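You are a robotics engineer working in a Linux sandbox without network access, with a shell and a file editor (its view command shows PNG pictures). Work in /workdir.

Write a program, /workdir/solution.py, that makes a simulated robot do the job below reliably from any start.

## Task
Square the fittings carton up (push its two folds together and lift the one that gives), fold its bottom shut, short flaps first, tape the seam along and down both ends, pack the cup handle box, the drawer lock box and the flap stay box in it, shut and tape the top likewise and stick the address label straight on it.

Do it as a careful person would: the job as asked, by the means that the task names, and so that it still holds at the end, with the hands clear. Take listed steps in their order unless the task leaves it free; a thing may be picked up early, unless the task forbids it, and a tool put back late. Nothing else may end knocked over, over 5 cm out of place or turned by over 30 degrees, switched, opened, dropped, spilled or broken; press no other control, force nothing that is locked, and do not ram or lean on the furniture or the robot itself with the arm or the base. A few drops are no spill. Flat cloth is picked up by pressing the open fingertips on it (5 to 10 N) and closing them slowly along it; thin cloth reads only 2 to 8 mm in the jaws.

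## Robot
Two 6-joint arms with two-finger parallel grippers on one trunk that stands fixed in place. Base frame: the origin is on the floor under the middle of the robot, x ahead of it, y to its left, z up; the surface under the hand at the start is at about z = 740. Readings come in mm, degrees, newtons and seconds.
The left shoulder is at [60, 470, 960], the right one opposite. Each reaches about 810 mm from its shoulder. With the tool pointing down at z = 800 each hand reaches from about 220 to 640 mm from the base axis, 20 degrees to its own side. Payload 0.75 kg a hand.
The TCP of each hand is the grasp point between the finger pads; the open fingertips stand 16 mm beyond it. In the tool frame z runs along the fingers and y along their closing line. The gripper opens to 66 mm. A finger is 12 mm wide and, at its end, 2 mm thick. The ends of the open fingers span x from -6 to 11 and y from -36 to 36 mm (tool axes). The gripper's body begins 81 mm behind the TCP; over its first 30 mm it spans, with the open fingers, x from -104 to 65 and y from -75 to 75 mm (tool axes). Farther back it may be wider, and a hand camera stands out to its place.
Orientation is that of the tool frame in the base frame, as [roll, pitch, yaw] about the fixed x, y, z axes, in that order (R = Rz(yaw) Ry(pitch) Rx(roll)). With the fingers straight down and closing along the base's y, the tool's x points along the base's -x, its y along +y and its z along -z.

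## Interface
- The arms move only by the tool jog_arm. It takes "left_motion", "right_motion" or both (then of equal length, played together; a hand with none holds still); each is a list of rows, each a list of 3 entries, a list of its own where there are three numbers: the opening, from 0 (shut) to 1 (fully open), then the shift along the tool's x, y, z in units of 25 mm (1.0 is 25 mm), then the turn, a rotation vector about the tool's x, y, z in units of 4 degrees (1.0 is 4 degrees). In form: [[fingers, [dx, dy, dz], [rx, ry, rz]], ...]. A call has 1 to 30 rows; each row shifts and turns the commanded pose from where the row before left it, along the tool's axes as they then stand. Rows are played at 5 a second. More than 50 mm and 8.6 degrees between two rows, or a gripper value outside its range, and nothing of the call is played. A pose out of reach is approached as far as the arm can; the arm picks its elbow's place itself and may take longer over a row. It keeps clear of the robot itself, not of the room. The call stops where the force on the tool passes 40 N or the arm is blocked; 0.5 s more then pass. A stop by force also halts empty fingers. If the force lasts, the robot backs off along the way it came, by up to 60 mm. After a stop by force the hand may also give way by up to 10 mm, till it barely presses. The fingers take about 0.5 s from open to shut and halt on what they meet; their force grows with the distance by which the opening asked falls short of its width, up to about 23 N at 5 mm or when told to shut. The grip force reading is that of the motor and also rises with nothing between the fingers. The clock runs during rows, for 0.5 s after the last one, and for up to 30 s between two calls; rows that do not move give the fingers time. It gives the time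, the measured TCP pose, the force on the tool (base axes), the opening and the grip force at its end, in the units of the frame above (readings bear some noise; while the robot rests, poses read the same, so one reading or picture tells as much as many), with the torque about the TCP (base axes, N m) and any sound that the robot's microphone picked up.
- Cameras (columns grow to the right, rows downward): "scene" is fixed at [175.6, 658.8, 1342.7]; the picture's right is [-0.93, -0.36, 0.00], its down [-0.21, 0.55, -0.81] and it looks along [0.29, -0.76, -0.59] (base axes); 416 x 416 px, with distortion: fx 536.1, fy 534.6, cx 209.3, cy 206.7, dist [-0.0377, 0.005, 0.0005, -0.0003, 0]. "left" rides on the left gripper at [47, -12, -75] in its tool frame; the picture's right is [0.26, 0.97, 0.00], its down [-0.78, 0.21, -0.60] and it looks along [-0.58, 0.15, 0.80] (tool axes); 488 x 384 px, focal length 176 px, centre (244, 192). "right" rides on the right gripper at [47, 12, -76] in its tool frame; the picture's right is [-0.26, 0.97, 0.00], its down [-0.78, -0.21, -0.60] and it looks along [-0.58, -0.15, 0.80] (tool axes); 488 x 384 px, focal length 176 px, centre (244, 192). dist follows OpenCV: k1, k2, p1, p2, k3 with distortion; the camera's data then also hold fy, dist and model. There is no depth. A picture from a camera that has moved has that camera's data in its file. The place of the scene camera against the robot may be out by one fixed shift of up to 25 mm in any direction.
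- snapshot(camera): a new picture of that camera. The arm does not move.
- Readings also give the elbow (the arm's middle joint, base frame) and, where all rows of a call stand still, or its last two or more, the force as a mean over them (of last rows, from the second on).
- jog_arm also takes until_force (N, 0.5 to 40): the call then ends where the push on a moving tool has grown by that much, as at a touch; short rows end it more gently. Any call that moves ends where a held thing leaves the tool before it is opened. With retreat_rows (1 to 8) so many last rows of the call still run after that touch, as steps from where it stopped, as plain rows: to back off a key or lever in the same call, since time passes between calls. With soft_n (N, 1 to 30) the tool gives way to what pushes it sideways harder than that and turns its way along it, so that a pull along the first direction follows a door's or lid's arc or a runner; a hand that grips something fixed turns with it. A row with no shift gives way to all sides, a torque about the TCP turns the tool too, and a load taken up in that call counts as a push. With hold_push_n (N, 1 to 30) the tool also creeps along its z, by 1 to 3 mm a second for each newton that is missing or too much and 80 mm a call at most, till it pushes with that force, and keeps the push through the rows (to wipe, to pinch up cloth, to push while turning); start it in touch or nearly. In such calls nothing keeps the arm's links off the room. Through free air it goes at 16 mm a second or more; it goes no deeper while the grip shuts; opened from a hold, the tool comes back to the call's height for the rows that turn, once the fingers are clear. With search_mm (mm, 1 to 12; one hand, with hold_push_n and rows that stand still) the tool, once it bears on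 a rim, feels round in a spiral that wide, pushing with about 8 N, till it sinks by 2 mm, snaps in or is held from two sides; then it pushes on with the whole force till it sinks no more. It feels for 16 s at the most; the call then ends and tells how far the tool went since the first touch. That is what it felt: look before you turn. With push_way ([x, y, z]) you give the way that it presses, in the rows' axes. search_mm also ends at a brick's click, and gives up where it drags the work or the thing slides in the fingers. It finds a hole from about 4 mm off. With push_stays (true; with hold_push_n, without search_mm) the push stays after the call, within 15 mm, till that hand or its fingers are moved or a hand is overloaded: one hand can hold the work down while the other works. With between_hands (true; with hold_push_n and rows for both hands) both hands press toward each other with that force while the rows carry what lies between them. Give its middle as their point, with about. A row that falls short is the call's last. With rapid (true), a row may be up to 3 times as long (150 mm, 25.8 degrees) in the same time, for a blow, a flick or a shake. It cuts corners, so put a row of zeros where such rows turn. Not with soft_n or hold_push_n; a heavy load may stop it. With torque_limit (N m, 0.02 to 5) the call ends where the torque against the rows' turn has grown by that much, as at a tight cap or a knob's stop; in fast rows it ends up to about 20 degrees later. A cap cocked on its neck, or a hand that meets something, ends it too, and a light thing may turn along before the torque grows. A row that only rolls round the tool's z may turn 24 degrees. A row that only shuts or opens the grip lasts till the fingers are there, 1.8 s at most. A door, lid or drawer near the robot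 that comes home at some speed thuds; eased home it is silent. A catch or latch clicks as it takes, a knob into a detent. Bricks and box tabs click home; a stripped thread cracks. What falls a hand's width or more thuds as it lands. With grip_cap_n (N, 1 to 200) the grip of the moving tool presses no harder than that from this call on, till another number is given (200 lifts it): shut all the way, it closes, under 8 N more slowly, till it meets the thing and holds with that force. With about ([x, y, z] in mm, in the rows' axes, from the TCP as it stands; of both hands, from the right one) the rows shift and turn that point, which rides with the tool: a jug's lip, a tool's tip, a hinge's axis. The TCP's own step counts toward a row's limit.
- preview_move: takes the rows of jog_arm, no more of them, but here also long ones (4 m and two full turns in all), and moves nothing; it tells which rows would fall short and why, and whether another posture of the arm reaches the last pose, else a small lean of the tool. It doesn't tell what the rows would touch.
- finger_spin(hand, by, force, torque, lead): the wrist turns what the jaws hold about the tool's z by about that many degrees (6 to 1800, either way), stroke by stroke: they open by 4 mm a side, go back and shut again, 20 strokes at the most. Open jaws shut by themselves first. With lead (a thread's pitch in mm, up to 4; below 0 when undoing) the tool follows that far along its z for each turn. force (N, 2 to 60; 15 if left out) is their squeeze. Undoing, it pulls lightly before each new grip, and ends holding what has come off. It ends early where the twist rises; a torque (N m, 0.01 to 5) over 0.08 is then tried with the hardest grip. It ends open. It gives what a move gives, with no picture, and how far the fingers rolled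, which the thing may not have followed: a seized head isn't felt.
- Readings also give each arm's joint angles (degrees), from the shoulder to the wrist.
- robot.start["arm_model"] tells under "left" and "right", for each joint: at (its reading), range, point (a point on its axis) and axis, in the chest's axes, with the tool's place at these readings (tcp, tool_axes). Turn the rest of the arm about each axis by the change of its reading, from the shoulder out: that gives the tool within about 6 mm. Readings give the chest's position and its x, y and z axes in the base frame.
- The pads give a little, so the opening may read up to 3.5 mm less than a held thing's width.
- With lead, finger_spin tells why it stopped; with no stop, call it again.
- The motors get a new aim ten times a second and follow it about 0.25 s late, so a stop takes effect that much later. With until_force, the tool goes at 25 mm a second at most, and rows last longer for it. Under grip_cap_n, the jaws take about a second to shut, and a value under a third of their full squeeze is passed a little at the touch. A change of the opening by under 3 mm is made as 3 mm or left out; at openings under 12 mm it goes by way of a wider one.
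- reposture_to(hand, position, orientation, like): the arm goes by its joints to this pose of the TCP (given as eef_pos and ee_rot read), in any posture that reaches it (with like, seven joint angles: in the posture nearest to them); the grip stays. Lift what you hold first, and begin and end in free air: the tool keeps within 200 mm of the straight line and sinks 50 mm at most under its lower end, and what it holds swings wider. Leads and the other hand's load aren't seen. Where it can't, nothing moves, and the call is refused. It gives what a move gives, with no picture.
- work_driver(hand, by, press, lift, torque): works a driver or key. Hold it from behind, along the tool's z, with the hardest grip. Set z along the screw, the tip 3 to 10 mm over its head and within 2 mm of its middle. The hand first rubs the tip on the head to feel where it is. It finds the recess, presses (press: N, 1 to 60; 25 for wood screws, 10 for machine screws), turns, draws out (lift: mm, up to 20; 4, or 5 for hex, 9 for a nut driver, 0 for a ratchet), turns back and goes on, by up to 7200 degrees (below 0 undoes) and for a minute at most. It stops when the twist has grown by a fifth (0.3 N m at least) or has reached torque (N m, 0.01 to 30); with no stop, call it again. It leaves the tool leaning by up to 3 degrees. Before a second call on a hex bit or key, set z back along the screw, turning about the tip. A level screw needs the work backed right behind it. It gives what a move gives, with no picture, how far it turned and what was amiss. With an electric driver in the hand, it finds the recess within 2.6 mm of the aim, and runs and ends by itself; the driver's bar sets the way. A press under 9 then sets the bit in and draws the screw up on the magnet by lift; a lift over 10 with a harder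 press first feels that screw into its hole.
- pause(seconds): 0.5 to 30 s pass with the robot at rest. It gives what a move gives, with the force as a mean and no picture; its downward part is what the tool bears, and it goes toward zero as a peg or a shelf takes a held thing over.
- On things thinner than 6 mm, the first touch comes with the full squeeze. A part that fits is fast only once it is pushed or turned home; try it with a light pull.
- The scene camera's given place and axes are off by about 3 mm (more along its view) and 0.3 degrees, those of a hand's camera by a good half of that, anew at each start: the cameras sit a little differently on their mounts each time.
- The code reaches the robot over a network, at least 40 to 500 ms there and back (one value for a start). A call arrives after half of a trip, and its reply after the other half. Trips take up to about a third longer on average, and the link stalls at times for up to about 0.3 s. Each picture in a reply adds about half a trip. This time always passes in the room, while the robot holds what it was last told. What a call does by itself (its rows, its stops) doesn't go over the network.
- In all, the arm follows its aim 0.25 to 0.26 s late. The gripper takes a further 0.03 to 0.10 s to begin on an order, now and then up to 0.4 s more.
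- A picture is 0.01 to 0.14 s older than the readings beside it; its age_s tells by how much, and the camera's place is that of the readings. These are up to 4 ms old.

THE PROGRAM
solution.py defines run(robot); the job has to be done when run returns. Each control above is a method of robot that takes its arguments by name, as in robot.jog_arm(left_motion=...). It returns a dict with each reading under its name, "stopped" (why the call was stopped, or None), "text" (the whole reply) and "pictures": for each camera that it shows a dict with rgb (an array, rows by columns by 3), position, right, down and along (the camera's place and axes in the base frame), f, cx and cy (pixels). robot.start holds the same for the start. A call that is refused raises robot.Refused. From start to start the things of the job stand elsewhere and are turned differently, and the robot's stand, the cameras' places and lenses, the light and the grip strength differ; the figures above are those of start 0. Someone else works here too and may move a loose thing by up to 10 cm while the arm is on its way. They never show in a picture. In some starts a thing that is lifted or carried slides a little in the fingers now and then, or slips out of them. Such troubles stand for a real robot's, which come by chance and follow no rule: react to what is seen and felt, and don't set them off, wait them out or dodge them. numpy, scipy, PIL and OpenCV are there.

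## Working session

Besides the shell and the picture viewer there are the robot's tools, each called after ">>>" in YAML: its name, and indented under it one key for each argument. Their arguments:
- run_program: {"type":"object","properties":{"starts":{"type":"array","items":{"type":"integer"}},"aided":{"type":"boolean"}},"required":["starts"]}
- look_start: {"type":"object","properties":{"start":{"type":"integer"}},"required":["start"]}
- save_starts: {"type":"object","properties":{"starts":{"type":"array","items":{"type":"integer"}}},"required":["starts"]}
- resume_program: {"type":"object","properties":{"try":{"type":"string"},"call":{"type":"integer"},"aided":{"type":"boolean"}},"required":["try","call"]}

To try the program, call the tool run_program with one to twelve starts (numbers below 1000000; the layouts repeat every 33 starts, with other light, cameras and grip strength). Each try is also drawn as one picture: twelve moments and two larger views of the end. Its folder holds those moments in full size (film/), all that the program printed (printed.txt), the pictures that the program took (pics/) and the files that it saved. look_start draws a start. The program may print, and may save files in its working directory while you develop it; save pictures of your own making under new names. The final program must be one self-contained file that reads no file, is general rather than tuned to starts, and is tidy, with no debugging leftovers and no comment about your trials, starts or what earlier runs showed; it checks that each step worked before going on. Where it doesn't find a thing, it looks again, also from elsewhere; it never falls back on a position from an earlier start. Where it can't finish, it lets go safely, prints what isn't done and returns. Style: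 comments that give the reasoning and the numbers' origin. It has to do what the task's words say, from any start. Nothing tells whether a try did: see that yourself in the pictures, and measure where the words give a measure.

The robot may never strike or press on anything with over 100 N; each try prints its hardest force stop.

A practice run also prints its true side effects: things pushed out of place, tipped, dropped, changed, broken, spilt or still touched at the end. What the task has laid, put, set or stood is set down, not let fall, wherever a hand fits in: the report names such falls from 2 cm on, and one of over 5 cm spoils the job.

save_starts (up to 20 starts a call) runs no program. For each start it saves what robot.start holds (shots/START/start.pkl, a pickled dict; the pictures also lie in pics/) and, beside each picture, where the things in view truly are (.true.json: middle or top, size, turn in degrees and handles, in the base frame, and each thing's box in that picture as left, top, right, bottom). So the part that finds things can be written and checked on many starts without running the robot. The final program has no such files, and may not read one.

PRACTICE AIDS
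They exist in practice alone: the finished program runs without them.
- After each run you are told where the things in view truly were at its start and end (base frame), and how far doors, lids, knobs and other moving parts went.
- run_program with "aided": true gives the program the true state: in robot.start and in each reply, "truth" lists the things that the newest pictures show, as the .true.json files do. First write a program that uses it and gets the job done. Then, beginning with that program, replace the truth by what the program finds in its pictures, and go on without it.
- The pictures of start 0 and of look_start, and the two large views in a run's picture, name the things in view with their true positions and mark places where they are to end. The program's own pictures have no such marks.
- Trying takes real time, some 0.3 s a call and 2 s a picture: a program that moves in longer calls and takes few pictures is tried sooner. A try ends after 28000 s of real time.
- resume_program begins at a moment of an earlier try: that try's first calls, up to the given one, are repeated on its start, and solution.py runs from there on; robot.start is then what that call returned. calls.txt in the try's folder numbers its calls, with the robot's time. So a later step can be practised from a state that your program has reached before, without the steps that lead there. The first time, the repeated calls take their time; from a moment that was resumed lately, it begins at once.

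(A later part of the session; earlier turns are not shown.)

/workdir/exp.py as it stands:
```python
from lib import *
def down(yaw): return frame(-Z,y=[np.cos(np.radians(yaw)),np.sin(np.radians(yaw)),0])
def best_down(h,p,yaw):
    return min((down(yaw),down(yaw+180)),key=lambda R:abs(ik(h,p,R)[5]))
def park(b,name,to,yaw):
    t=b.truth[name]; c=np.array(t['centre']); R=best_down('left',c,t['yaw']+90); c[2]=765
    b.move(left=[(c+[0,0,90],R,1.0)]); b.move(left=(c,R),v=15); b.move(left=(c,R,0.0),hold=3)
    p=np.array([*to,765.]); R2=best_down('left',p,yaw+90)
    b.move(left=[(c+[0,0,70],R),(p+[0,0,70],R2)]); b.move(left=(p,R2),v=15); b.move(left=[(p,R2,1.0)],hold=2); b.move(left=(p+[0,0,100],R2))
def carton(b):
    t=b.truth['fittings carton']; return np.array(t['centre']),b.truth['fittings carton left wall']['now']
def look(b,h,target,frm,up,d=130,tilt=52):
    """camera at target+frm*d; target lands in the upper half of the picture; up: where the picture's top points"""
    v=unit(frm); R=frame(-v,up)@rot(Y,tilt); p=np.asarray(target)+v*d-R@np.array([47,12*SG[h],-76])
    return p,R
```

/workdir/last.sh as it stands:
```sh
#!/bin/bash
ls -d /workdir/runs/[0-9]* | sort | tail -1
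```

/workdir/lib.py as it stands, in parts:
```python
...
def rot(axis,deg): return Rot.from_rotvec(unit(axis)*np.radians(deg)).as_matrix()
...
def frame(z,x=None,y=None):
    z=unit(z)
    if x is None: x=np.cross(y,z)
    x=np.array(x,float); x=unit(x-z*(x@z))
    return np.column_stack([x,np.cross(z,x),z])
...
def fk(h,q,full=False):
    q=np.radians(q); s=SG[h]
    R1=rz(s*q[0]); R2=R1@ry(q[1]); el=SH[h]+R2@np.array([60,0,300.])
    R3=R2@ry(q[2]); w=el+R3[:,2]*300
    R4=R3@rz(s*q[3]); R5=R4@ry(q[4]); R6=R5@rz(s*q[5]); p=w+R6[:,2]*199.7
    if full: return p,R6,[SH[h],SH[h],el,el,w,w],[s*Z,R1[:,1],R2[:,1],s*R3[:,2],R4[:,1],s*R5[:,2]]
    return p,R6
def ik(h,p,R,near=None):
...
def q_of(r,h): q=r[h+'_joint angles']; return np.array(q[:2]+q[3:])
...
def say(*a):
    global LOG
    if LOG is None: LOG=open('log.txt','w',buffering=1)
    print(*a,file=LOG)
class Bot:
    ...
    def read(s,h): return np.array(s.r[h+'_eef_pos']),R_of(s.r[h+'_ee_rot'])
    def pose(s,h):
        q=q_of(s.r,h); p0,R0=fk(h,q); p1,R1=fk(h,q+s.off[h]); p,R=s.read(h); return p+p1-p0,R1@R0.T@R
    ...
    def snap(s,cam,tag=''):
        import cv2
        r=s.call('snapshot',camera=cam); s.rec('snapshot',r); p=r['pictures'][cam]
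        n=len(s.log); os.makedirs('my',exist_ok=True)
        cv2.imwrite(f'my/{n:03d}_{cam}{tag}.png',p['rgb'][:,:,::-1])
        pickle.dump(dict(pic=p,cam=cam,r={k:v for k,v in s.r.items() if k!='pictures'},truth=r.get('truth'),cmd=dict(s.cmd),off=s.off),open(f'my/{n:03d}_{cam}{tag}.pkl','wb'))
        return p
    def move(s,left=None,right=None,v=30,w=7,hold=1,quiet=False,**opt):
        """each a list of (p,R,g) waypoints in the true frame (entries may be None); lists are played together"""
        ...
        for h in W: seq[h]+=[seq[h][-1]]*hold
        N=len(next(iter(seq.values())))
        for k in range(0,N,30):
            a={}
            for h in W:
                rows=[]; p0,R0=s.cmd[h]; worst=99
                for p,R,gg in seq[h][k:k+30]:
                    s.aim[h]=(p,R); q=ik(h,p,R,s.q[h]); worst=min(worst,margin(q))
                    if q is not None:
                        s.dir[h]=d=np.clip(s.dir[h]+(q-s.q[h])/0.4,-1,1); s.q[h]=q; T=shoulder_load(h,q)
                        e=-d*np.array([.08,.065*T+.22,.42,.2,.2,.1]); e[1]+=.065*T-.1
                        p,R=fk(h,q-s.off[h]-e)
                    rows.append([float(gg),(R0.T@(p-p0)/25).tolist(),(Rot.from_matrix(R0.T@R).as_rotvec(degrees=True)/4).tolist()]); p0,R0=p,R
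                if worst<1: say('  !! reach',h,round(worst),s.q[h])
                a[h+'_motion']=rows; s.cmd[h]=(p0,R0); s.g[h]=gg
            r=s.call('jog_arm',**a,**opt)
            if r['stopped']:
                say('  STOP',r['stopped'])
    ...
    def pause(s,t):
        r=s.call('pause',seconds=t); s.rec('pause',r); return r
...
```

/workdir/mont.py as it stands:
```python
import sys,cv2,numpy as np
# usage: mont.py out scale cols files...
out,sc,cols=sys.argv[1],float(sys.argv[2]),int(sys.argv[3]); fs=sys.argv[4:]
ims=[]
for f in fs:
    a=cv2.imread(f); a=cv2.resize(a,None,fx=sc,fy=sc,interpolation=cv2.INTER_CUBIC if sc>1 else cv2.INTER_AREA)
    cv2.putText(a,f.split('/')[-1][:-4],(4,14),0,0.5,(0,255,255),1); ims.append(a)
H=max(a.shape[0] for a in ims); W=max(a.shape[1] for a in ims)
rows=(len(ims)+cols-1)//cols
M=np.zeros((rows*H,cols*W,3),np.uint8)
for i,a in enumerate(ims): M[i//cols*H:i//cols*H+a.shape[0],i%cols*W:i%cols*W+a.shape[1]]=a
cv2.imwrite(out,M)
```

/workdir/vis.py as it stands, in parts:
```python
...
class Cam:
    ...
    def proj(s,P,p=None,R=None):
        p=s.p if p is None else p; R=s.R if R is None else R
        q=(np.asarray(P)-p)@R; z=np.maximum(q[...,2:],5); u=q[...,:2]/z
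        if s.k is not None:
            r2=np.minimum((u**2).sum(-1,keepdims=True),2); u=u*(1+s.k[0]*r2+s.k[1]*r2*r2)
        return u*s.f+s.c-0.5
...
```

View /workdir/start0/pics/000_scene.png

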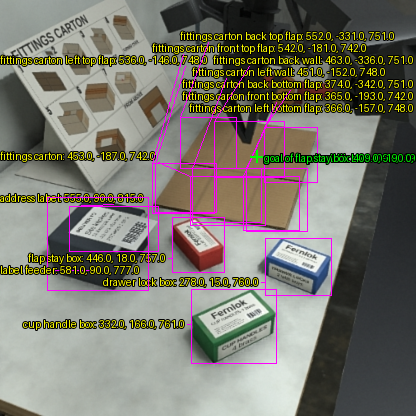

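```bash
cd /workdir; python3 mont.py tmp/a.png 1.7 2 runs/012_start27/my/003_right.png runs/012_start27/my/005_right.png runs/012_start27/my/007_right.png runs/004_start27/pics/013_right.png; cat runs/012_start27/log.txt; python3 -c "
import pickle
d=pickle.load(open('runs/012_start27/my/003_right.pkl','rb'))
print(d['truth'])
import json
print(json.load(open('shots/27/pics/000_scene.true.json')))
" | cut -c1-5000
```

```text
#1 t=3.4 r [ 450. -560.  980.] err [-1.5  1.7 -2.5] a0.9 F [-3.  1. -1.] o 65.9
#2 t=5.9 r [ 404. -578.  932.] err [ 0.7  1.4 -1.7] a0.8 F [-3.  1. -0.] o 65.9
#4 t=8.6 r [ 548. -562.  816.] err [ 1.   4.5 -2.9] a1.0 F [-6.  1.  0.] o 65.9
  !! reach right -3 [-13.61  73.42  18.22   5.78 120.74 -15.88]
   {'right hand out of reach, approached as far as the arm can': 'row 4 (row 4: joint 2 at its end (1 is at the shoulder); short by 6.0 mm and 2.0 degrees)'}
#6 t=10.1 r [ 548. -570.  812.] err [ 5.1  4.1 25.3] a3.2 F [-7.  2.  3.] o 65.9
  !! reach right -99 [ -3.07  62.92  38.58 -16.84 108.1    0.42]
[{'name': 'fittings carton', 'centre': [380.0, -155.0, 742.0], 'size': [220.0, 101.0, 4.0], 'yaw': -90.0, 'tilt': 0, 'foot_top_z': [740.0, 743.0]}, {'name': 'cup handle box', 'centre': [277.0, 168.0, 761.0], 'size': [100.0, 55.0, 42.0], 'yaw': 119.0, 'tilt': 0, 'foot_top_z': [740.0, 782.0]}, {'name': 'fittings carton inside', 'top': [335.0, -155.0, 818.0], 'size': [208.0, 138.0], 'yaw': -90.0}, {'name': 'drawer lock box', 'centre': [398.0, 225.0, 760.0], 'size': [85.0, 52.0, 40.0], 'yaw': -78.0, 'tilt': 0, 'foot_top_z': [740.0, 780.0]}, {'name': 'flap stay box', 'centre': [404.0, 70.0, 757.0], 'size': [90.0, 45.0, 35.0], 'yaw': -167.0, 'tilt': 0, 'foot_top_z': [740.0, 775.0]}, {'name': 'address label', 'centre': [505.0, 140.0, 815.0], 'size': [76.0, 114.0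, 0.0], 'yaw': -90.0, 'tilt': 0, 'foot_top_z': [814.0, 816.0]}, {'name': 'red tape gun', 'centre': [404.0, -566.0, 769.0], 'size': [307.0, 125.0, 58.0], 'yaw': 10.0, 'tilt': 0, 'foot_top_z': [740.0, 798.0], 'handles': [[315.0, -599.0, 769.0]]}, {'name': 'fittings carton right wall', 'centre': [380.0, -340.0, 744.0], 'moves': 'turns', 'axis': [-1.0, 0.0, 0.0], 'pivot': [380.0, -265.0, 743.0], 'now': 2.0, 'shut_open': [90.0, 0.0]}, {'name': 'fittings carton right bottom flap', 'centre': [295.0, -340.0, 744.0], 'handles': [[265.0, -316.0, 744.0]], 'moves': 'turns', 'axis': [0.0, 1.0, -0.03], 'pivot': [333.0, -340.0, 744.0], 'now': -0.0, 'shut_open': [90.0, 0.0]}, {'name': 'fittings carton back wall', 'centre': [380.0, -305.0, 751.0], 'moves': 'turns', 'axis': [-1.0, 0.0, 0.0], 'pivot': [380.0, -415.0, 749.0], 'now': 178.0, 'shut_open': [90.0, 0.0]}, {'name': 'fittings carton back top flap', 'centre': [469.0, -305.0, 751.0], 'handles': [[499.0, -305.0, 751.0]], 'moves': 'turns', 'axis': [0.0, 1.0, 0.0], 'pivot': [431.0, -305.0, 751.0], 'now': 0.0, 'shut_open': [90.0, 0.0]}, {'name': 'fittings carton back bottom flap', 'centre': [291.0, -305.0, 751.0], 'handles': [[261.0, -341.0, 751.0]], 'moves': 'turns', 'axis': [0.0, -1.0, 0.0], 'pivot': [329.0, -305.0, 751.0], 'now': 0.0, 'shut_open': [90.0, 0.0]}, {'name': 'label feeder', 'centre': [531.0, 140.0, 777.0], 'size': [120.0, 118.0, 75.0], 'yaw': -90.0, 'tilt': 0, 'foot_top_z': [740.0, 815.0]}, {'name': 'fittings carton left bottom flap', 'centre': [295.0, -120.0, 748.0], 'handles': [[265.0, -144.0, 749.0]], 'moves': 'turns', 'axis': [0.0, -1.0, 0.03], 'pivot': [333.0, -120.0, 748.0], 'now': 0.0, 'shut_open': [90.0, 0.0]}, {'name': 'fittings carton left wall', 'centre': [380.0, -120.0, 748.0], 'moves': 'turns', 'axis': [-1.0,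 0.0, 0.0], 'pivot': [380.0, -195.0, 749.0], 'now': 2.0, 'shut_open': [90.0, 0.0]}, {'name': 'fittings carton front bottom flap', 'centre': [291.0, -155.0, 742.0], 'handles': [[261.0, -119.0, 742.0]], 'moves': 'turns', 'axis': [0.0, 1.0, 0.0], 'pivot': [329.0, -155.0, 742.0], 'now': 0.0, 'shut_open': [90.0, 0.0]}]
{'time_s': 0.0, 'things': [{'name': 'fittings carton', 'centre': [380.0, -155.0, 742.0], 'size': [220.0, 101.0, 4.0], 'yaw': -90.0, 'tilt': 0, 'foot_top_z': [740.0, 743.0], 'box': [173, 204, 240, 247]}, {'name': 'cup handle box', 'centre': [277.0, 168.0, 761.0], 'size': [100.0, 55.0, 42.0], 'yaw': 119.0, 'tilt': 0, 'foot_top_z': [740.0, 782.0], 'box': [124, 297, 167, 357]}, {'name': 'fittings carton inside', 'top': [335.0, -155.0, 818.0], 'size': [208.0, 138.0], 'yaw': -90.0}, {'name': 'drawer lock box', 'centre': [398.0, 225.0, 760.0], 'size': [85.0, 52.0, 40.0], 'yaw': -78.0, 'tilt': 0, 'foot_top_z': [740.0, 780.0], 'box': [84, 290, 110, 336]}, {'name': 'flap stay box', 'centre': [404.0, 70.0, 757.0], 'size': [90.0, 45.0, 35.0], 'yaw': -167.0, 'tilt': 0, 'foot_top_z': [740.0, 775.0], 'box': [114, 240, 161, 278]}, {'name': 'address label', 'centre': [505.0, 140.0, 815.0], 'size': [76.0, 114.0, 0.0], 'yaw': -90.0, 'tilt': 0, 'foot_top_z': [814.0, 816.0], 'box': [48, 223, 64, 245]}, {'name': 'fittings carton back wall', 'centre': [380.0, -305.0, 751.0], 'moves': 'turns', 'axis': [-1.0, 0.0, 0.0], 'pivot': [380.0, -415.0, 749.0], 'now': 178.0, 'shut_open': [90.0, 0.0], 'box': [207, 135, 290, 205]}, {'name': 'fittings carton back bottom flap', 'centre': [291.0, -305.0, 751.0], 'handles': [[261.0, -341.0, 751.0]], 'moves': 'turns', 'axis': [0.0, -1.0, 0.0], 'pivot': [329.0, -305.0, 751.0], 'now': 0.0, 'shut_open': [90.0, 0.0], 'box': [239, 154, 313, 221]}, {'name':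 'fittings carton left wall', 'centre': [380.0, -120.0, 748.0], 'moves': 'turns', 'axis': [-1.0, 0.0, 0.0], 'pivot': [380.0, -195.0, 749.0], 'now': 2.0, 'shut_open': [90.0, 0.0], 'box': [173, 184, 237, 245]}, {'name': 'fittings carton front bottom flap', 'centre': [291.0, -155.0, 742.0], 'handles': [[261.0, -119.0, 742.0]], 'moves': 'turns', 'axis': [0.0, 1.0, 0.0], 'pivot': [329.0, -155.0, 742.0], 'now': 0.0, 'shut_open': [90.0, 0.0], 'box': [199, 205, 279, 265]}, {'name': 'fittings carton left bottom flap', 'centre': [295.0, -120.0, 748.0], 'handles': [[265.0, -144.0, 749.0]], 'moves': 'turns', 'axis': [0.0, -1.0, 0.03], 'pivot': [333.0, -120.0, 748.0], 'now': 0.0, 'shut_open': [90.0, 0.0], 'box': [197, 204, 260, 263]}, {'name': 'fittings carton back top flap', 'centre': [469.0, -305.0, 751.0], 'handles': [[499.0, -305.0, 751.0]], 'moves': 'turns', 'axis': [0.0, 1.0, 0.0], 'pivot': [431.0, -305.0, 751.0], 'now': 0.0, 'shut_open': [90.0, 0.0], 'box': [185, 123, 259, 182]}, {'name': 'fittings carton front top flap', 'centre': [469.0, -155.0, 742.0], 'handles': [[499.0, -155.0, 742.0]], 'moves': 'turns', 'axis': [0.0, -1.0, 0.0], 'pivot': [431.0, -155.0, 742.0], 'now': 0.0, 'shut_open': [90.0, 0.0], 'box': [186, 168, 207, 184]}, {'name': 'fittings carton left top flap', 'centre': [465.0, -120.0, 748.0], 'handles': [[495.0, -120.0, 748.0]], 'moves': 'turns', 'axis': [0.0, 1.0, -0.03], 'pivot': [427.0, -120.0, 748.0], 'now': 0.0, 'shut_open': [90.0, 0.0], 'box': [166, 169, 208, 212]}, {'name': 'label feeder', 'centre': [531.0, 140.0, 777.0], 'size': [120.0, 118.0, 75.0], 'yaw': -90.0, 'tilt': 0, 'foot_top_z': [740.0, 815.0], 'box': [33, 203, 79, 261]}, {'name': 'leaflet', 'centre': [739.0, -230.0, 873.0], 'size': [420.0, 193.0, 265.0], 'yaw': -90.0, 'tilt': 0, 'foot_top_z':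 [740.0, 1005.0], 'box': [30, -4, 208, 155]}]}
```

View /workdir/tmp/a.png

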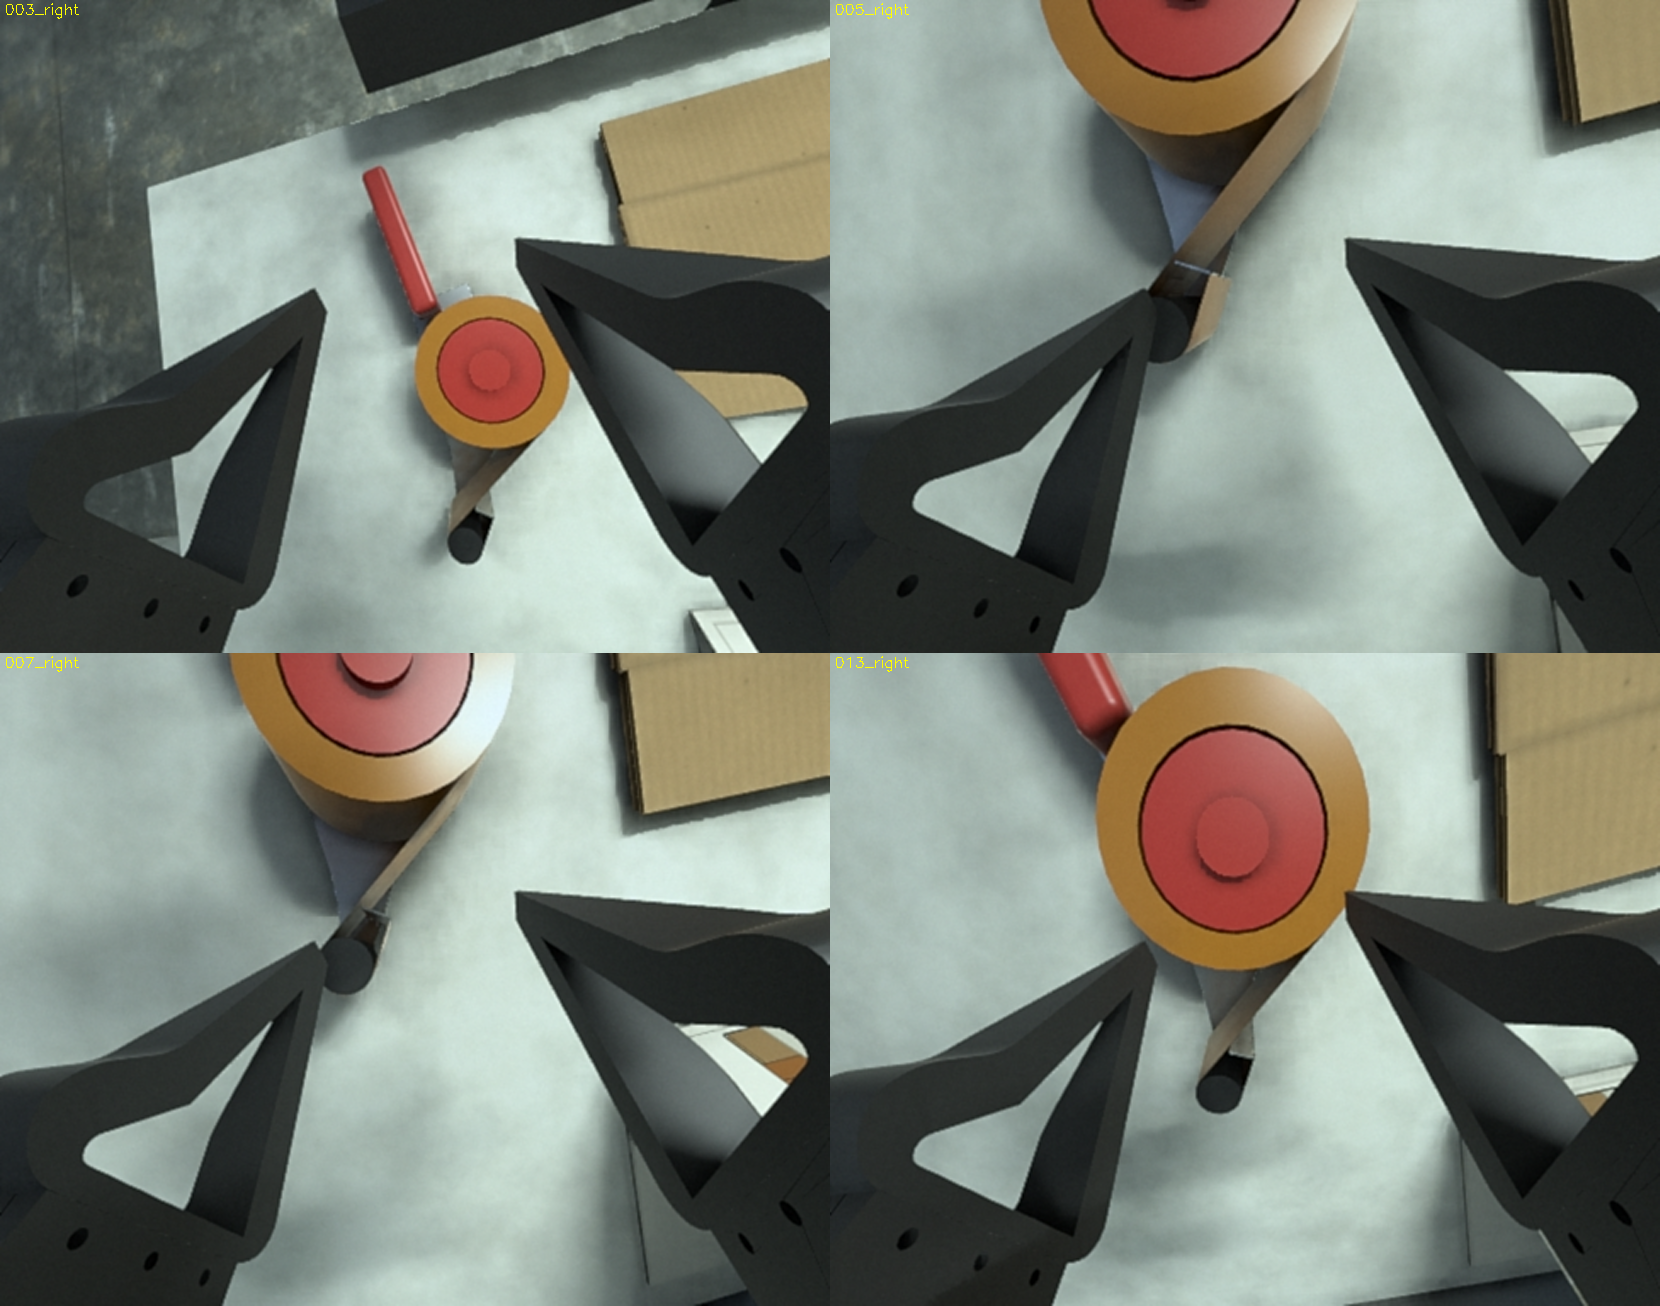

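```bash
cd /workdir; cat >> vis.py <<'EOF'
def load(f):
    d=pickle.load(open(f,'rb')); c=Cam(d['pic']); c.d=d; h=d['cam']
    if h!='scene':
        q=q_of(d['r'],h); p0,R0=fk(h,q); p1,R1=fk(h,q+d['off'][h]); D=R1@R0.T
        c.p=p1+D@(c.p-p0); c.R=D@c.R
    return c
def ortho(c,o,ex,ey,w,hh,res=0.4,grid=10):
    """picture of the plane through o; ex to the right, ey up"""
    u,v=np.meshgrid((np.arange(int(w/res))+.5)*res-w/2,hh/2-(np.arange(int(hh/res))+.5)*res)
    P=np.asarray(o,float)+u[...,None]*np.asarray(ex)+v[...,None]*np.asarray(ey); uv=c.proj(P).astype(np.float32)
    im=cv2.remap(c.rgb[:,:,::-1].copy(),uv[...,0],uv[...,1],cv2.INTER_CUBIC)
    if grid:
        for a in np.arange(-(w//2//grid),w//2//grid+1)*grid:
            for b in np.arange(-(hh//2//grid),hh//2//grid+1)*grid:
                cv2.circle(im,(int((a+w/2)/res),int((hh/2-b)/res)),3 if a==0 and b==0 else 1,(255,0,255) if a%(5*grid)==0 or b%(5*grid)==0 else (255,255,0),-1)
    return im
EOF
python3 -c "
from vis import *
cs=[load(f'runs/012_start27/my/00{i}_right.pkl') for i in (3,5,7)]
a=ortho(cs[0],[400,-560,794],X,Y,340,160,0.25)
b=np.hstack([ortho(c,[520,-550,794],X,Y,85,85,0.125) for c in cs[1:]])
cv2.imwrite('tmp/a.png',np.vstack([a,b]))
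for c in cs: print(c.p)
"
```

```text
[ 419.16 -565.   1018.89]
[ 544.97 -546.32  902.66]
[ 545.06 -571.75  926.44]
```

View /workdir/tmp/a.png

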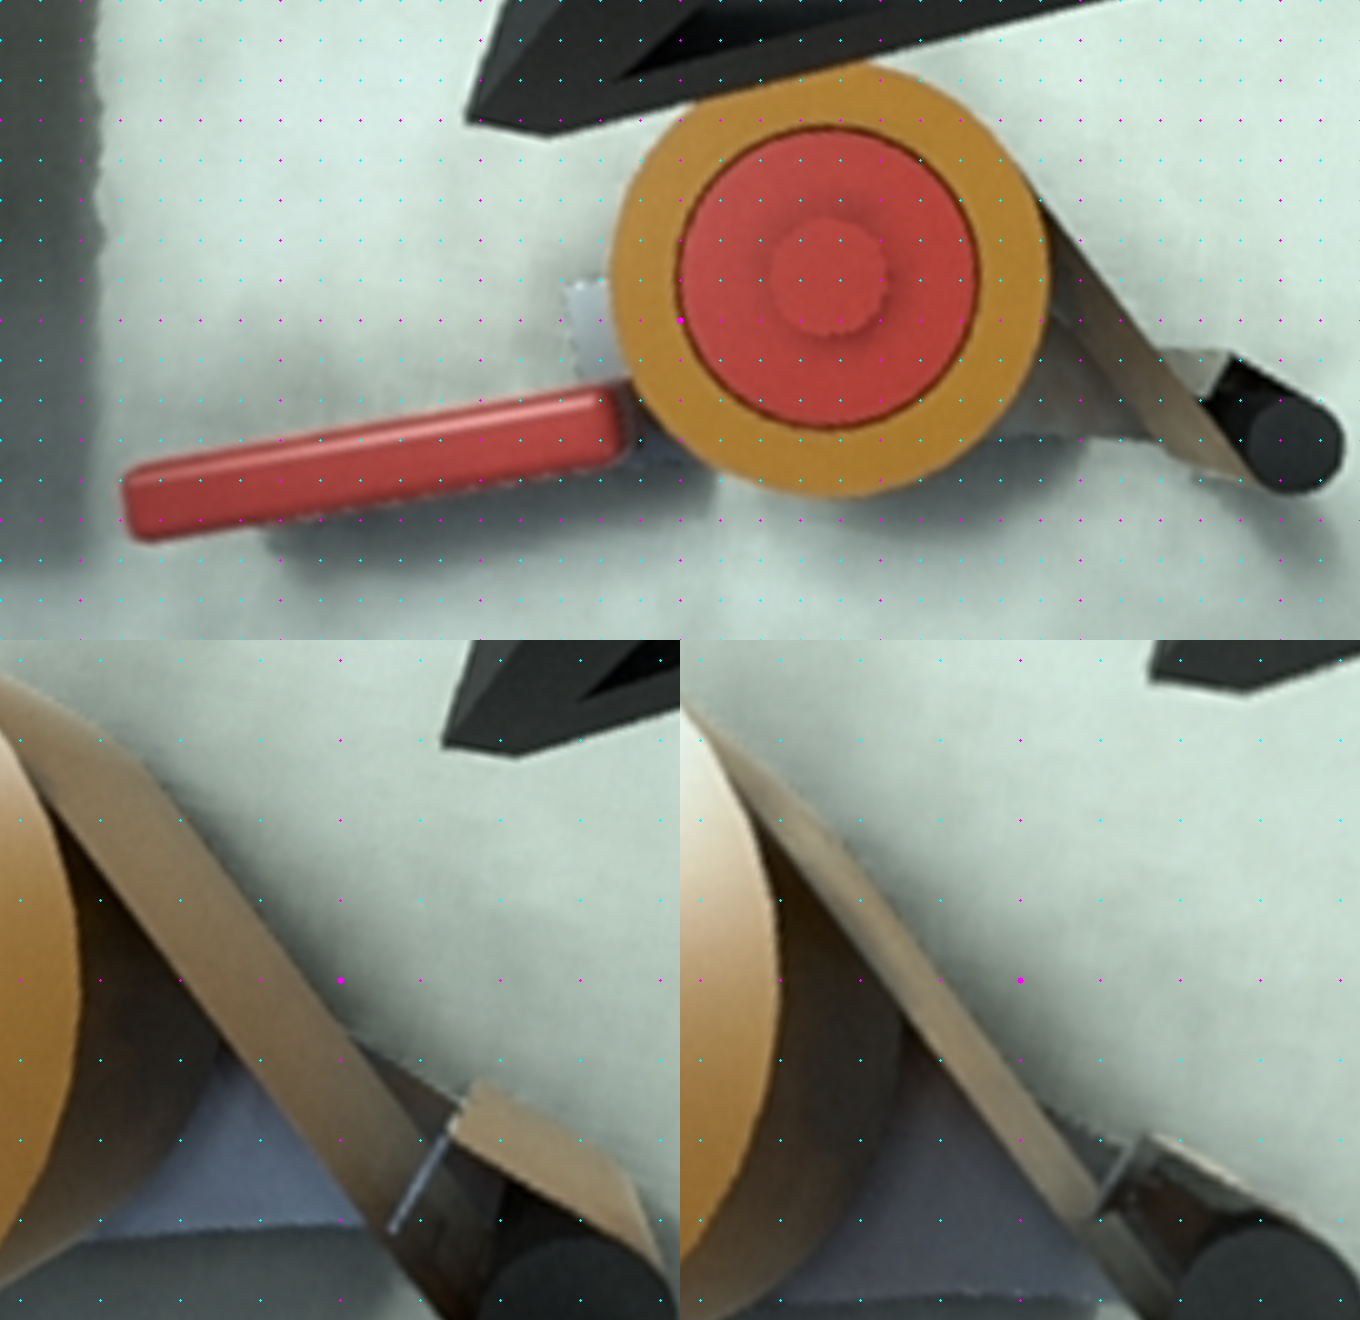

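```bash
cd /workdir
python3 - <<'EOF'
import re
s=open('/workdir/lib.py').read()
s=s.replace("""                    if q is not None:
""","""                    if q is None: raise RuntimeError(f'unreachable {h} {p}')
                    if q is not None:
""")
open('/workdir/lib.py','w').write(s)
EOF
cat > solution.py <<'EOF'
import sys; sys.path.insert(0,'/workdir')
from exp import *
def gun(b):
    b.snap('right'); t=b.truth['red tape gun']; p,R=b.pose('right')
    say('   gun',t['centre'],t['yaw'],t['tilt'],t['handles'],'in tool c',(R.T@(np.array(t['centre'])-p)).round(1),'h',(R.T@(np.array(t['handles'][0])-p)).round(1))
def run(robot):
    b=Bot(robot)
    a=np.radians(10); hd=np.array([np.cos(a),np.sin(a),0]); H=np.array([315,-599,769.])
    b.move(right=([400,-560,980],down(90)))
    b.move(right=look(b,'right',H+hd*30,[0,1,1],Z,150,40),hold=2); b.snap('right')
    G=H+hd*35; G[2]=761
    R=frame(-Z,hd)
    b.move(right=[(G+Z*130,R)]); gun(b)
    b.move(right=[(G,R)],v=12); gun(b); b.move(right=(G,R,0.0),hold=4); gun(b)
    b.move(right=(G+Z*60,R),v=8,hold=3); gun(b)
    b.pause(3); gun(b); b.snap('scene')
EOF
python3 -c "
from exp import *
a=np.radians(10); hd=np.array([np.cos(a),np.sin(a),0]); H=np.array([315,-599,769.])
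print(ik('right',*look(None,'right',H+hd*30,[0,1,1],Z,150,40)))
for s in (1,-1): print(ik('right',H+hd*35,frame(-Z,s*hd)))
"
```

```text
[ 20.28  44.42 123.39 -69.15  89.3  -11.42]
[-23.01  19.3  128.76   0.    31.93 146.99]
[-23.01  19.3  128.76   0.    31.93 -33.01]
```

```bash
cd /workdir; sed -i 's/R=frame(-Z,hd)/R=frame(-Z,-hd)/' solution.py
```

```text
(no output)
```

>>> run_program:
  starts: [27]
  aided: true

```text
start 27: the program ran to its end; ended at 24 s after 14 calls; force stops 1, the hardest at 41 N; side effects: carton gun is still touched; picture: runs/013_start27/film.png
truly, at the start (base frame, mm): fittings carton middle [380.0, -155.0, 742.0], turned -90.0 degrees; cup handle box middle [277.0, 168.0, 761.0], turned 119.0 degrees; fittings carton inside top [335.0, -155.0, 818.0], turned -90.0 degrees; drawer lock box middle [398.0, 225.0, 760.0], turned -78.0 degrees; flap stay box middle [404.0, 70.0, 757.0], turned -167.0 degrees; address label middle [505.0, 140.0, 815.0], turned -90.0 degrees; fittings carton back wall middle [380.0, -305.0, 751.0], turned to 178.0 degrees (shut 90.0, open 0.0); fittings carton back bottom flap middle [291.0, -305.0, 751.0], turned to 0.0 degrees (shut 90.0, open 0.0); fittings carton left wall middle [380.0, -120.0, 748.0], turned to 2.0 degrees (shut 90.0, open 0.0); fittings carton front bottom flap middle [291.0, -155.0, 742.0], turned to 0.0 degrees (shut 90.0, open 0.0); fittings carton left bottom flap middle [295.0, -120.0, 748.0], turned to 0.0 degrees (shut 90.0, open 0.0); fittings carton back top flap middle [469.0, -305.0, 751.0], turned to 0.0 degrees (shut 90.0, open 0.0); fittings carton front top flap middle [469.0, -155.0, 742.0], turned to 0.0 degrees (shut 90.0,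 open 0.0); fittings carton left top flap middle [465.0, -120.0, 748.0], turned to 0.0 degrees (shut 90.0, open 0.0); label feeder middle [531.0, 140.0, 777.0], turned -90.0 degrees; leaflet middle [739.0, -230.0, 873.0], turned -90.0 degrees
truly, at the end (base frame, mm): fittings carton middle [380.0, -155.0, 742.0], turned -90.0 degrees; cup handle box middle [277.0, 168.0, 761.0], turned 119.0 degrees; fittings carton inside top [335.0, -155.0, 818.0], turned -90.0 degrees; drawer lock box middle [398.0, 225.0, 760.0], turned -78.0 degrees; flap stay box middle [404.0, 70.0, 757.0], turned -167.0 degrees; address label middle [505.0, 140.0, 815.0], turned -90.0 degrees; red tape gun middle [404.0, -563.0, 809.0], turned 10.0 degrees; fittings carton right wall middle [380.0, -340.0, 744.0], turned to 2.0 degrees (shut 90.0, open 0.0); fittings carton right bottom flap middle [295.0, -340.0, 744.0], turned to -0.0 degrees (shut 90.0, open 0.0); fittings carton back wall middle [380.0, -305.0, 751.0], turned to 178.0 degrees (shut 90.0, open 0.0); fittings carton back bottom flap middle [291.0, -305.0, 751.0], turned to 0.0 degrees (shut 90.0, open 0.0); fittings carton back top flap middle [469.0, -305.0, 751.0], turned to 0.0 degrees (shut 90.0, open 0.0); label feeder middle [531.0, 140.0, 777.0], turned -90.0 degrees; fittings carton left bottom flap middle [295.0, -120.0, 748.0], turned to 0.0 degrees (shut 90.0, open 0.0); fittings carton left wall middle [380.0, -120.0, 748.0], turned to 2.0 degrees (shut 90.0, open 0.0); fittings carton front bottom flap middle [291.0, -155.0, 742.0], turned to 0.0 degrees (shut 90.0, open 0.0)
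truly, parts that move: fittings carton back wall turns from 90 (shut) to 0 (open) degrees: 178 at the start, 178 to 178 on the way, 178 at the end; fittings carton back bottom flap turns from 90 (shut) to 0 (open) degrees: 0 at the start, 0 to 0 on the way, 0 at the end; fittings carton left wall turns from 90 (shut) to 0 (open) degrees: 2 at the start, 2 to 2 on the way, 2 at the end; fittings carton front bottom flap turns from 90 (shut) to 0 (open) degrees: 0 at the start, 0 to 0 on the way, 0 at the end; fittings carton left bottom flap turns from 90 (shut) to 0 (open) degrees: 0 at the start, 0 to 0 on the way, 0 at the end; fittings carton back top flap turns from 90 (shut) to 0 (open) degrees: 0 at the start, 0 to 0 on the way, 0 at the end; fittings carton front top flap turns from 90 (shut) to 0 (open) degrees: 0 at the start, 0 to 0 on the way, 0 at the end; fittings carton left top flap turns from 90 (shut) to 0 (open) degrees: 0 at the start, 0 to 0 on the way, 0 at the end
```

```bash
cd /workdir; d=$(./last.sh); cat $d/log.txt; python3 mont.py tmp/a.png 1 3 $d/my/003*.png $d/my/007*.png $d/my/009*.png $d/my/011*.png $d/my/013*.png $d/my/014*.png
```

```text
#1 t=3.1 r [ 400. -560.  980.] err [-0.8  1.6 -2.3] a1.1 F [-2.  1. -0.] o 65.9
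  STOP stopped in row 19 (right hand): the force on the tool passed its limit at 41 N (the readings are from after the stop); the commanded pose is now the measured one
   {'stops so far': '1, the hardest at 41 N'}
#2 t=7.8 r [ 371. -550.  841.] err [0. 0. 0.] a0.0 F [ 4.  2. 39.] o 65.9
   {'stops so far': '1, the hardest at 41 N'}
#4 t=11.9 r [ 349. -593.  891.] err [-2.1  0.8  1.2] a0.8 F [ 3. -1. -0.] o 65.9
   gun [404.0, -566.0, 769.0] 10.0 0 [[315.0, -599.0, 769.0]] in tool c [-60.2  14.7 123.4] h [ 33.1  -2.9 123.2]
   {'stops so far': '1, the hardest at 41 N'}
#6 t=15.0 r [ 349. -593.  761.] err [-2.   1.6  2.9] a1.1 F [ 0. -1.  0.] o 65.9
   gun [404.0, -566.0, 769.0] 10.0 0 [[315.0, -599.0, 769.0]] in tool c [-59.9  15.8  -4.9] h [33.3 -2.2 -5.2]
   {'stops so far': '1, the hardest at 41 N'}
#8 t=17.1 r [ 349. -593.  761.] err [-1.9  1.3  2.4] a0.9 F [ 1. -0.  2.] o 21.8
   gun [404.0, -565.0, 769.0] 9.0 0 [[314.0, -597.0, 769.0]] in tool c [-60.   17.2  -5.2] h [34.   0.2 -5.7]
   {'stops so far': '1, the hardest at 41 N'}
#10 t=19.9 r [ 349. -593.  821.] err [-3.7  2.7 -0.5] a1.4 F [ 0.  0. -6.] o 21.8
   gun [403.0, -562.0, 808.0] 10.0 16 [[318.0, -595.0, 834.0]] in tool c [-61.3  17.8  12.4] h [ 28.3   0.4 -13.3]
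   gun [404.0, -563.0, 809.0] 10.0 16 [[319.0, -596.0, 835.0]] in tool c [-61.7  16.9  12.2] h [ 27.9  -0.4 -13.7]
```

View /workdir/tmp/a.png

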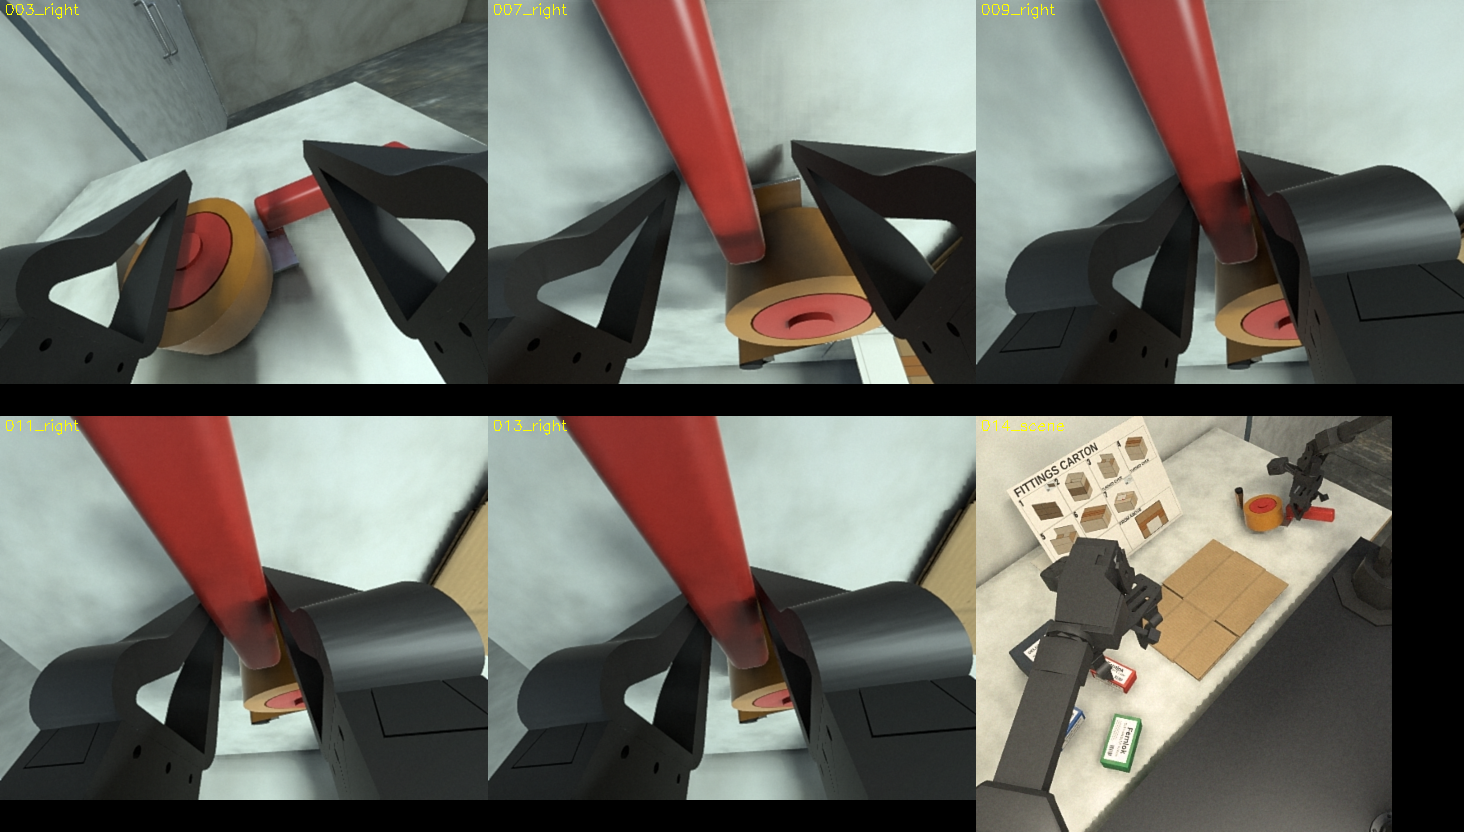

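```bash
cd /workdir; cat >> exp.py <<'EOF'
def gun(b,cam='right'):
    b.snap(cam); t=b.truth['red tape gun']; p,R=b.pose('right')
    c=R.T@(np.array(t['centre'])-p); h=R.T@(np.array(t['handles'][0])-p); d=c-h
    say('   gun',t['centre'],t['yaw'],t['tilt'],'in tool: h',h.round(1),'c-h',d.round(1),'pivot %.1f inplane %.1f'%(np.degrees(np.arctan2(d[0],d[2])),np.degrees(np.arcsin(d[1]/np.linalg.norm(d)))))
EOF
cat > solution.py <<'EOF'
import sys; sys.path.insert(0,'/workdir')
from exp import *
def run(robot):
    b=Bot(robot)
    a=np.radians(10); hd=np.array([np.cos(a),np.sin(a),0]); H=np.array([315,-599,769.]); side=np.cross(Z,hd)
    b.move(right=([400,-560,980],down(90)))
    G=H+hd*0; G[2]=767
    R=frame(-Z,-hd)
    b.move(right=[(G+Z*130,R)])
    b.move(right=[(G,R)],v=12); b.move(right=(G,R,0.0),hold=5,grip_cap_n=10); gun(b)
    P=H+hd*248; P[2]=740
    for an in (20,40,60,75,85):
        b.move(right=(P+rot(side,an)@(G-P),R),v=10,hold=2); gun(b)
    b.move(right=(b.aim['right'][0]+Z*20,R),v=10,hold=2); gun(b)
    b.move(right=(None,R,0.0),hold=5,grip_cap_n=200); gun(b)
    b.move(right=([400,-330,1030],R),v=20,hold=2); gun(b); b.snap('scene')
    p=np.array([400,-330,1030])
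    b.move(right=(p,rot(hd,30)@R),hold=2); gun(b)
    b.move(right=(p,rot(hd,60)@R),hold=2); gun(b)
    b.move(right=(p,R),hold=2); gun(b)
    b.move(right=(p,rot(side,-30)@R),hold=2); gun(b)
    b.move(right=(p,rot(side,-60)@R),hold=2); gun(b)
    b.move(right=(p,R),hold=2); gun(b)
EOF
```

```text
(no output)
```

>>> run_program:
  starts: [27]
  aided: true

```text
start 27: the program ran to its end; ended at 48 s after 34 calls; force stops 0; side effects: none; picture: runs/014_start27/film.png
truly, at the start (base frame, mm): fittings carton middle [380.0, -155.0, 742.0], turned -90.0 degrees; cup handle box middle [277.0, 168.0, 761.0], turned 119.0 degrees; fittings carton inside top [335.0, -155.0, 818.0], turned -90.0 degrees; drawer lock box middle [398.0, 225.0, 760.0], turned -78.0 degrees; flap stay box middle [404.0, 70.0, 757.0], turned -167.0 degrees; address label middle [505.0, 140.0, 815.0], turned -90.0 degrees; fittings carton back wall middle [380.0, -305.0, 751.0], turned to 178.0 degrees (shut 90.0, open 0.0); fittings carton back bottom flap middle [291.0, -305.0, 751.0], turned to 0.0 degrees (shut 90.0, open 0.0); fittings carton left wall middle [380.0, -120.0, 748.0], turned to 2.0 degrees (shut 90.0, open 0.0); fittings carton front bottom flap middle [291.0, -155.0, 742.0], turned to 0.0 degrees (shut 90.0, open 0.0); fittings carton left bottom flap middle [295.0, -120.0, 748.0], turned to 0.0 degrees (shut 90.0, open 0.0); fittings carton back top flap middle [469.0, -305.0, 751.0], turned to 0.0 degrees (shut 90.0, open 0.0); fittings carton front top flap middle [469.0, -155.0, 742.0], turned to 0.0 degrees (shut 90.0, open 0.0); fittings carton left top flap middle [465.0, -120.0, 748.0], turned to 0.0 degrees (shut 90.0, open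 0.0); label feeder middle [531.0, 140.0, 777.0], turned -90.0 degrees; leaflet middle [739.0, -230.0, 873.0], turned -90.0 degrees
truly, at the end (base frame, mm): fittings carton middle [379.0, -155.0, 746.0], turned -90.0 degrees; cup handle box middle [277.0, 168.0, 761.0], turned 119.0 degrees; fittings carton inside top [334.0, -158.0, 822.0], turned -90.0 degrees; drawer lock box middle [398.0, 225.0, 760.0], turned -78.0 degrees; flap stay box middle [404.0, 70.0, 757.0], turned -167.0 degrees; address label middle [505.0, 140.0, 815.0], turned -90.0 degrees; red tape gun middle [488.0, -279.0, 780.0], turned -21.0 degrees; fittings carton back wall middle [380.0, -306.0, 750.0], turned to 178.0 degrees (shut 90.0, open 0.0); fittings carton back top flap middle [469.0, -305.0, 749.0], turned to 0.6 degrees (shut 90.0, open 0.0); fittings carton back bottom flap middle [291.0, -306.0, 749.0], turned to 0.2 degrees (shut 90.0, open 0.0); fittings carton front top flap middle [468.0, -155.0, 746.0], turned to 0.4 degrees (shut 90.0, open 0.0); fittings carton left wall middle [379.0, -121.0, 753.0], turned to 2.0 degrees (shut 90.0, open 0.0); fittings carton front bottom flap middle [290.0, -156.0, 746.0], turned to 0.4 degrees (shut 90.0, open 0.0); fittings carton left top flap middle [464.0, -120.0, 753.0], turned to -0.2 degrees (shut 90.0, open 0.0); fittings carton left bottom flap middle [294.0, -121.0, 753.0], turned to 0.0 degrees (shut 90.0, open 0.0); label feeder middle [531.0, 140.0, 777.0], turned -90.0 degrees
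truly, parts that move: fittings carton back wall turns from 90 (shut) to 0 (open) degrees: 178 at the start, 178 to 178 on the way, 178 at the end; fittings carton back bottom flap turns from 90 (shut) to 0 (open) degrees: 0 at the start, 0 to 0.2 on the way, 0.2 at the end; fittings carton left wall turns from 90 (shut) to 0 (open) degrees: 2 at the start, 2 to 2 on the way, 2 at the end; fittings carton front bottom flap turns from 90 (shut) to 0 (open) degrees: 0 at the start, 0 to 0.4 on the way, 0.4 at the end; fittings carton left bottom flap turns from 90 (shut) to 0 (open) degrees: 0 at the start, 0 to 0.1 on the way, 0 at the end; fittings carton back top flap turns from 90 (shut) to 0 (open) degrees: 0 at the start, 0 to 0.9 on the way, 0.6 at the end; fittings carton front top flap turns from 90 (shut) to 0 (open) degrees: 0 at the start, 0 to 0.4 on the way, 0.4 at the end; fittings carton left top flap turns from 90 (shut) to 0 (open) degrees: 0 at the start, -0.2 to 0 on the way, -0.2 at the end
```

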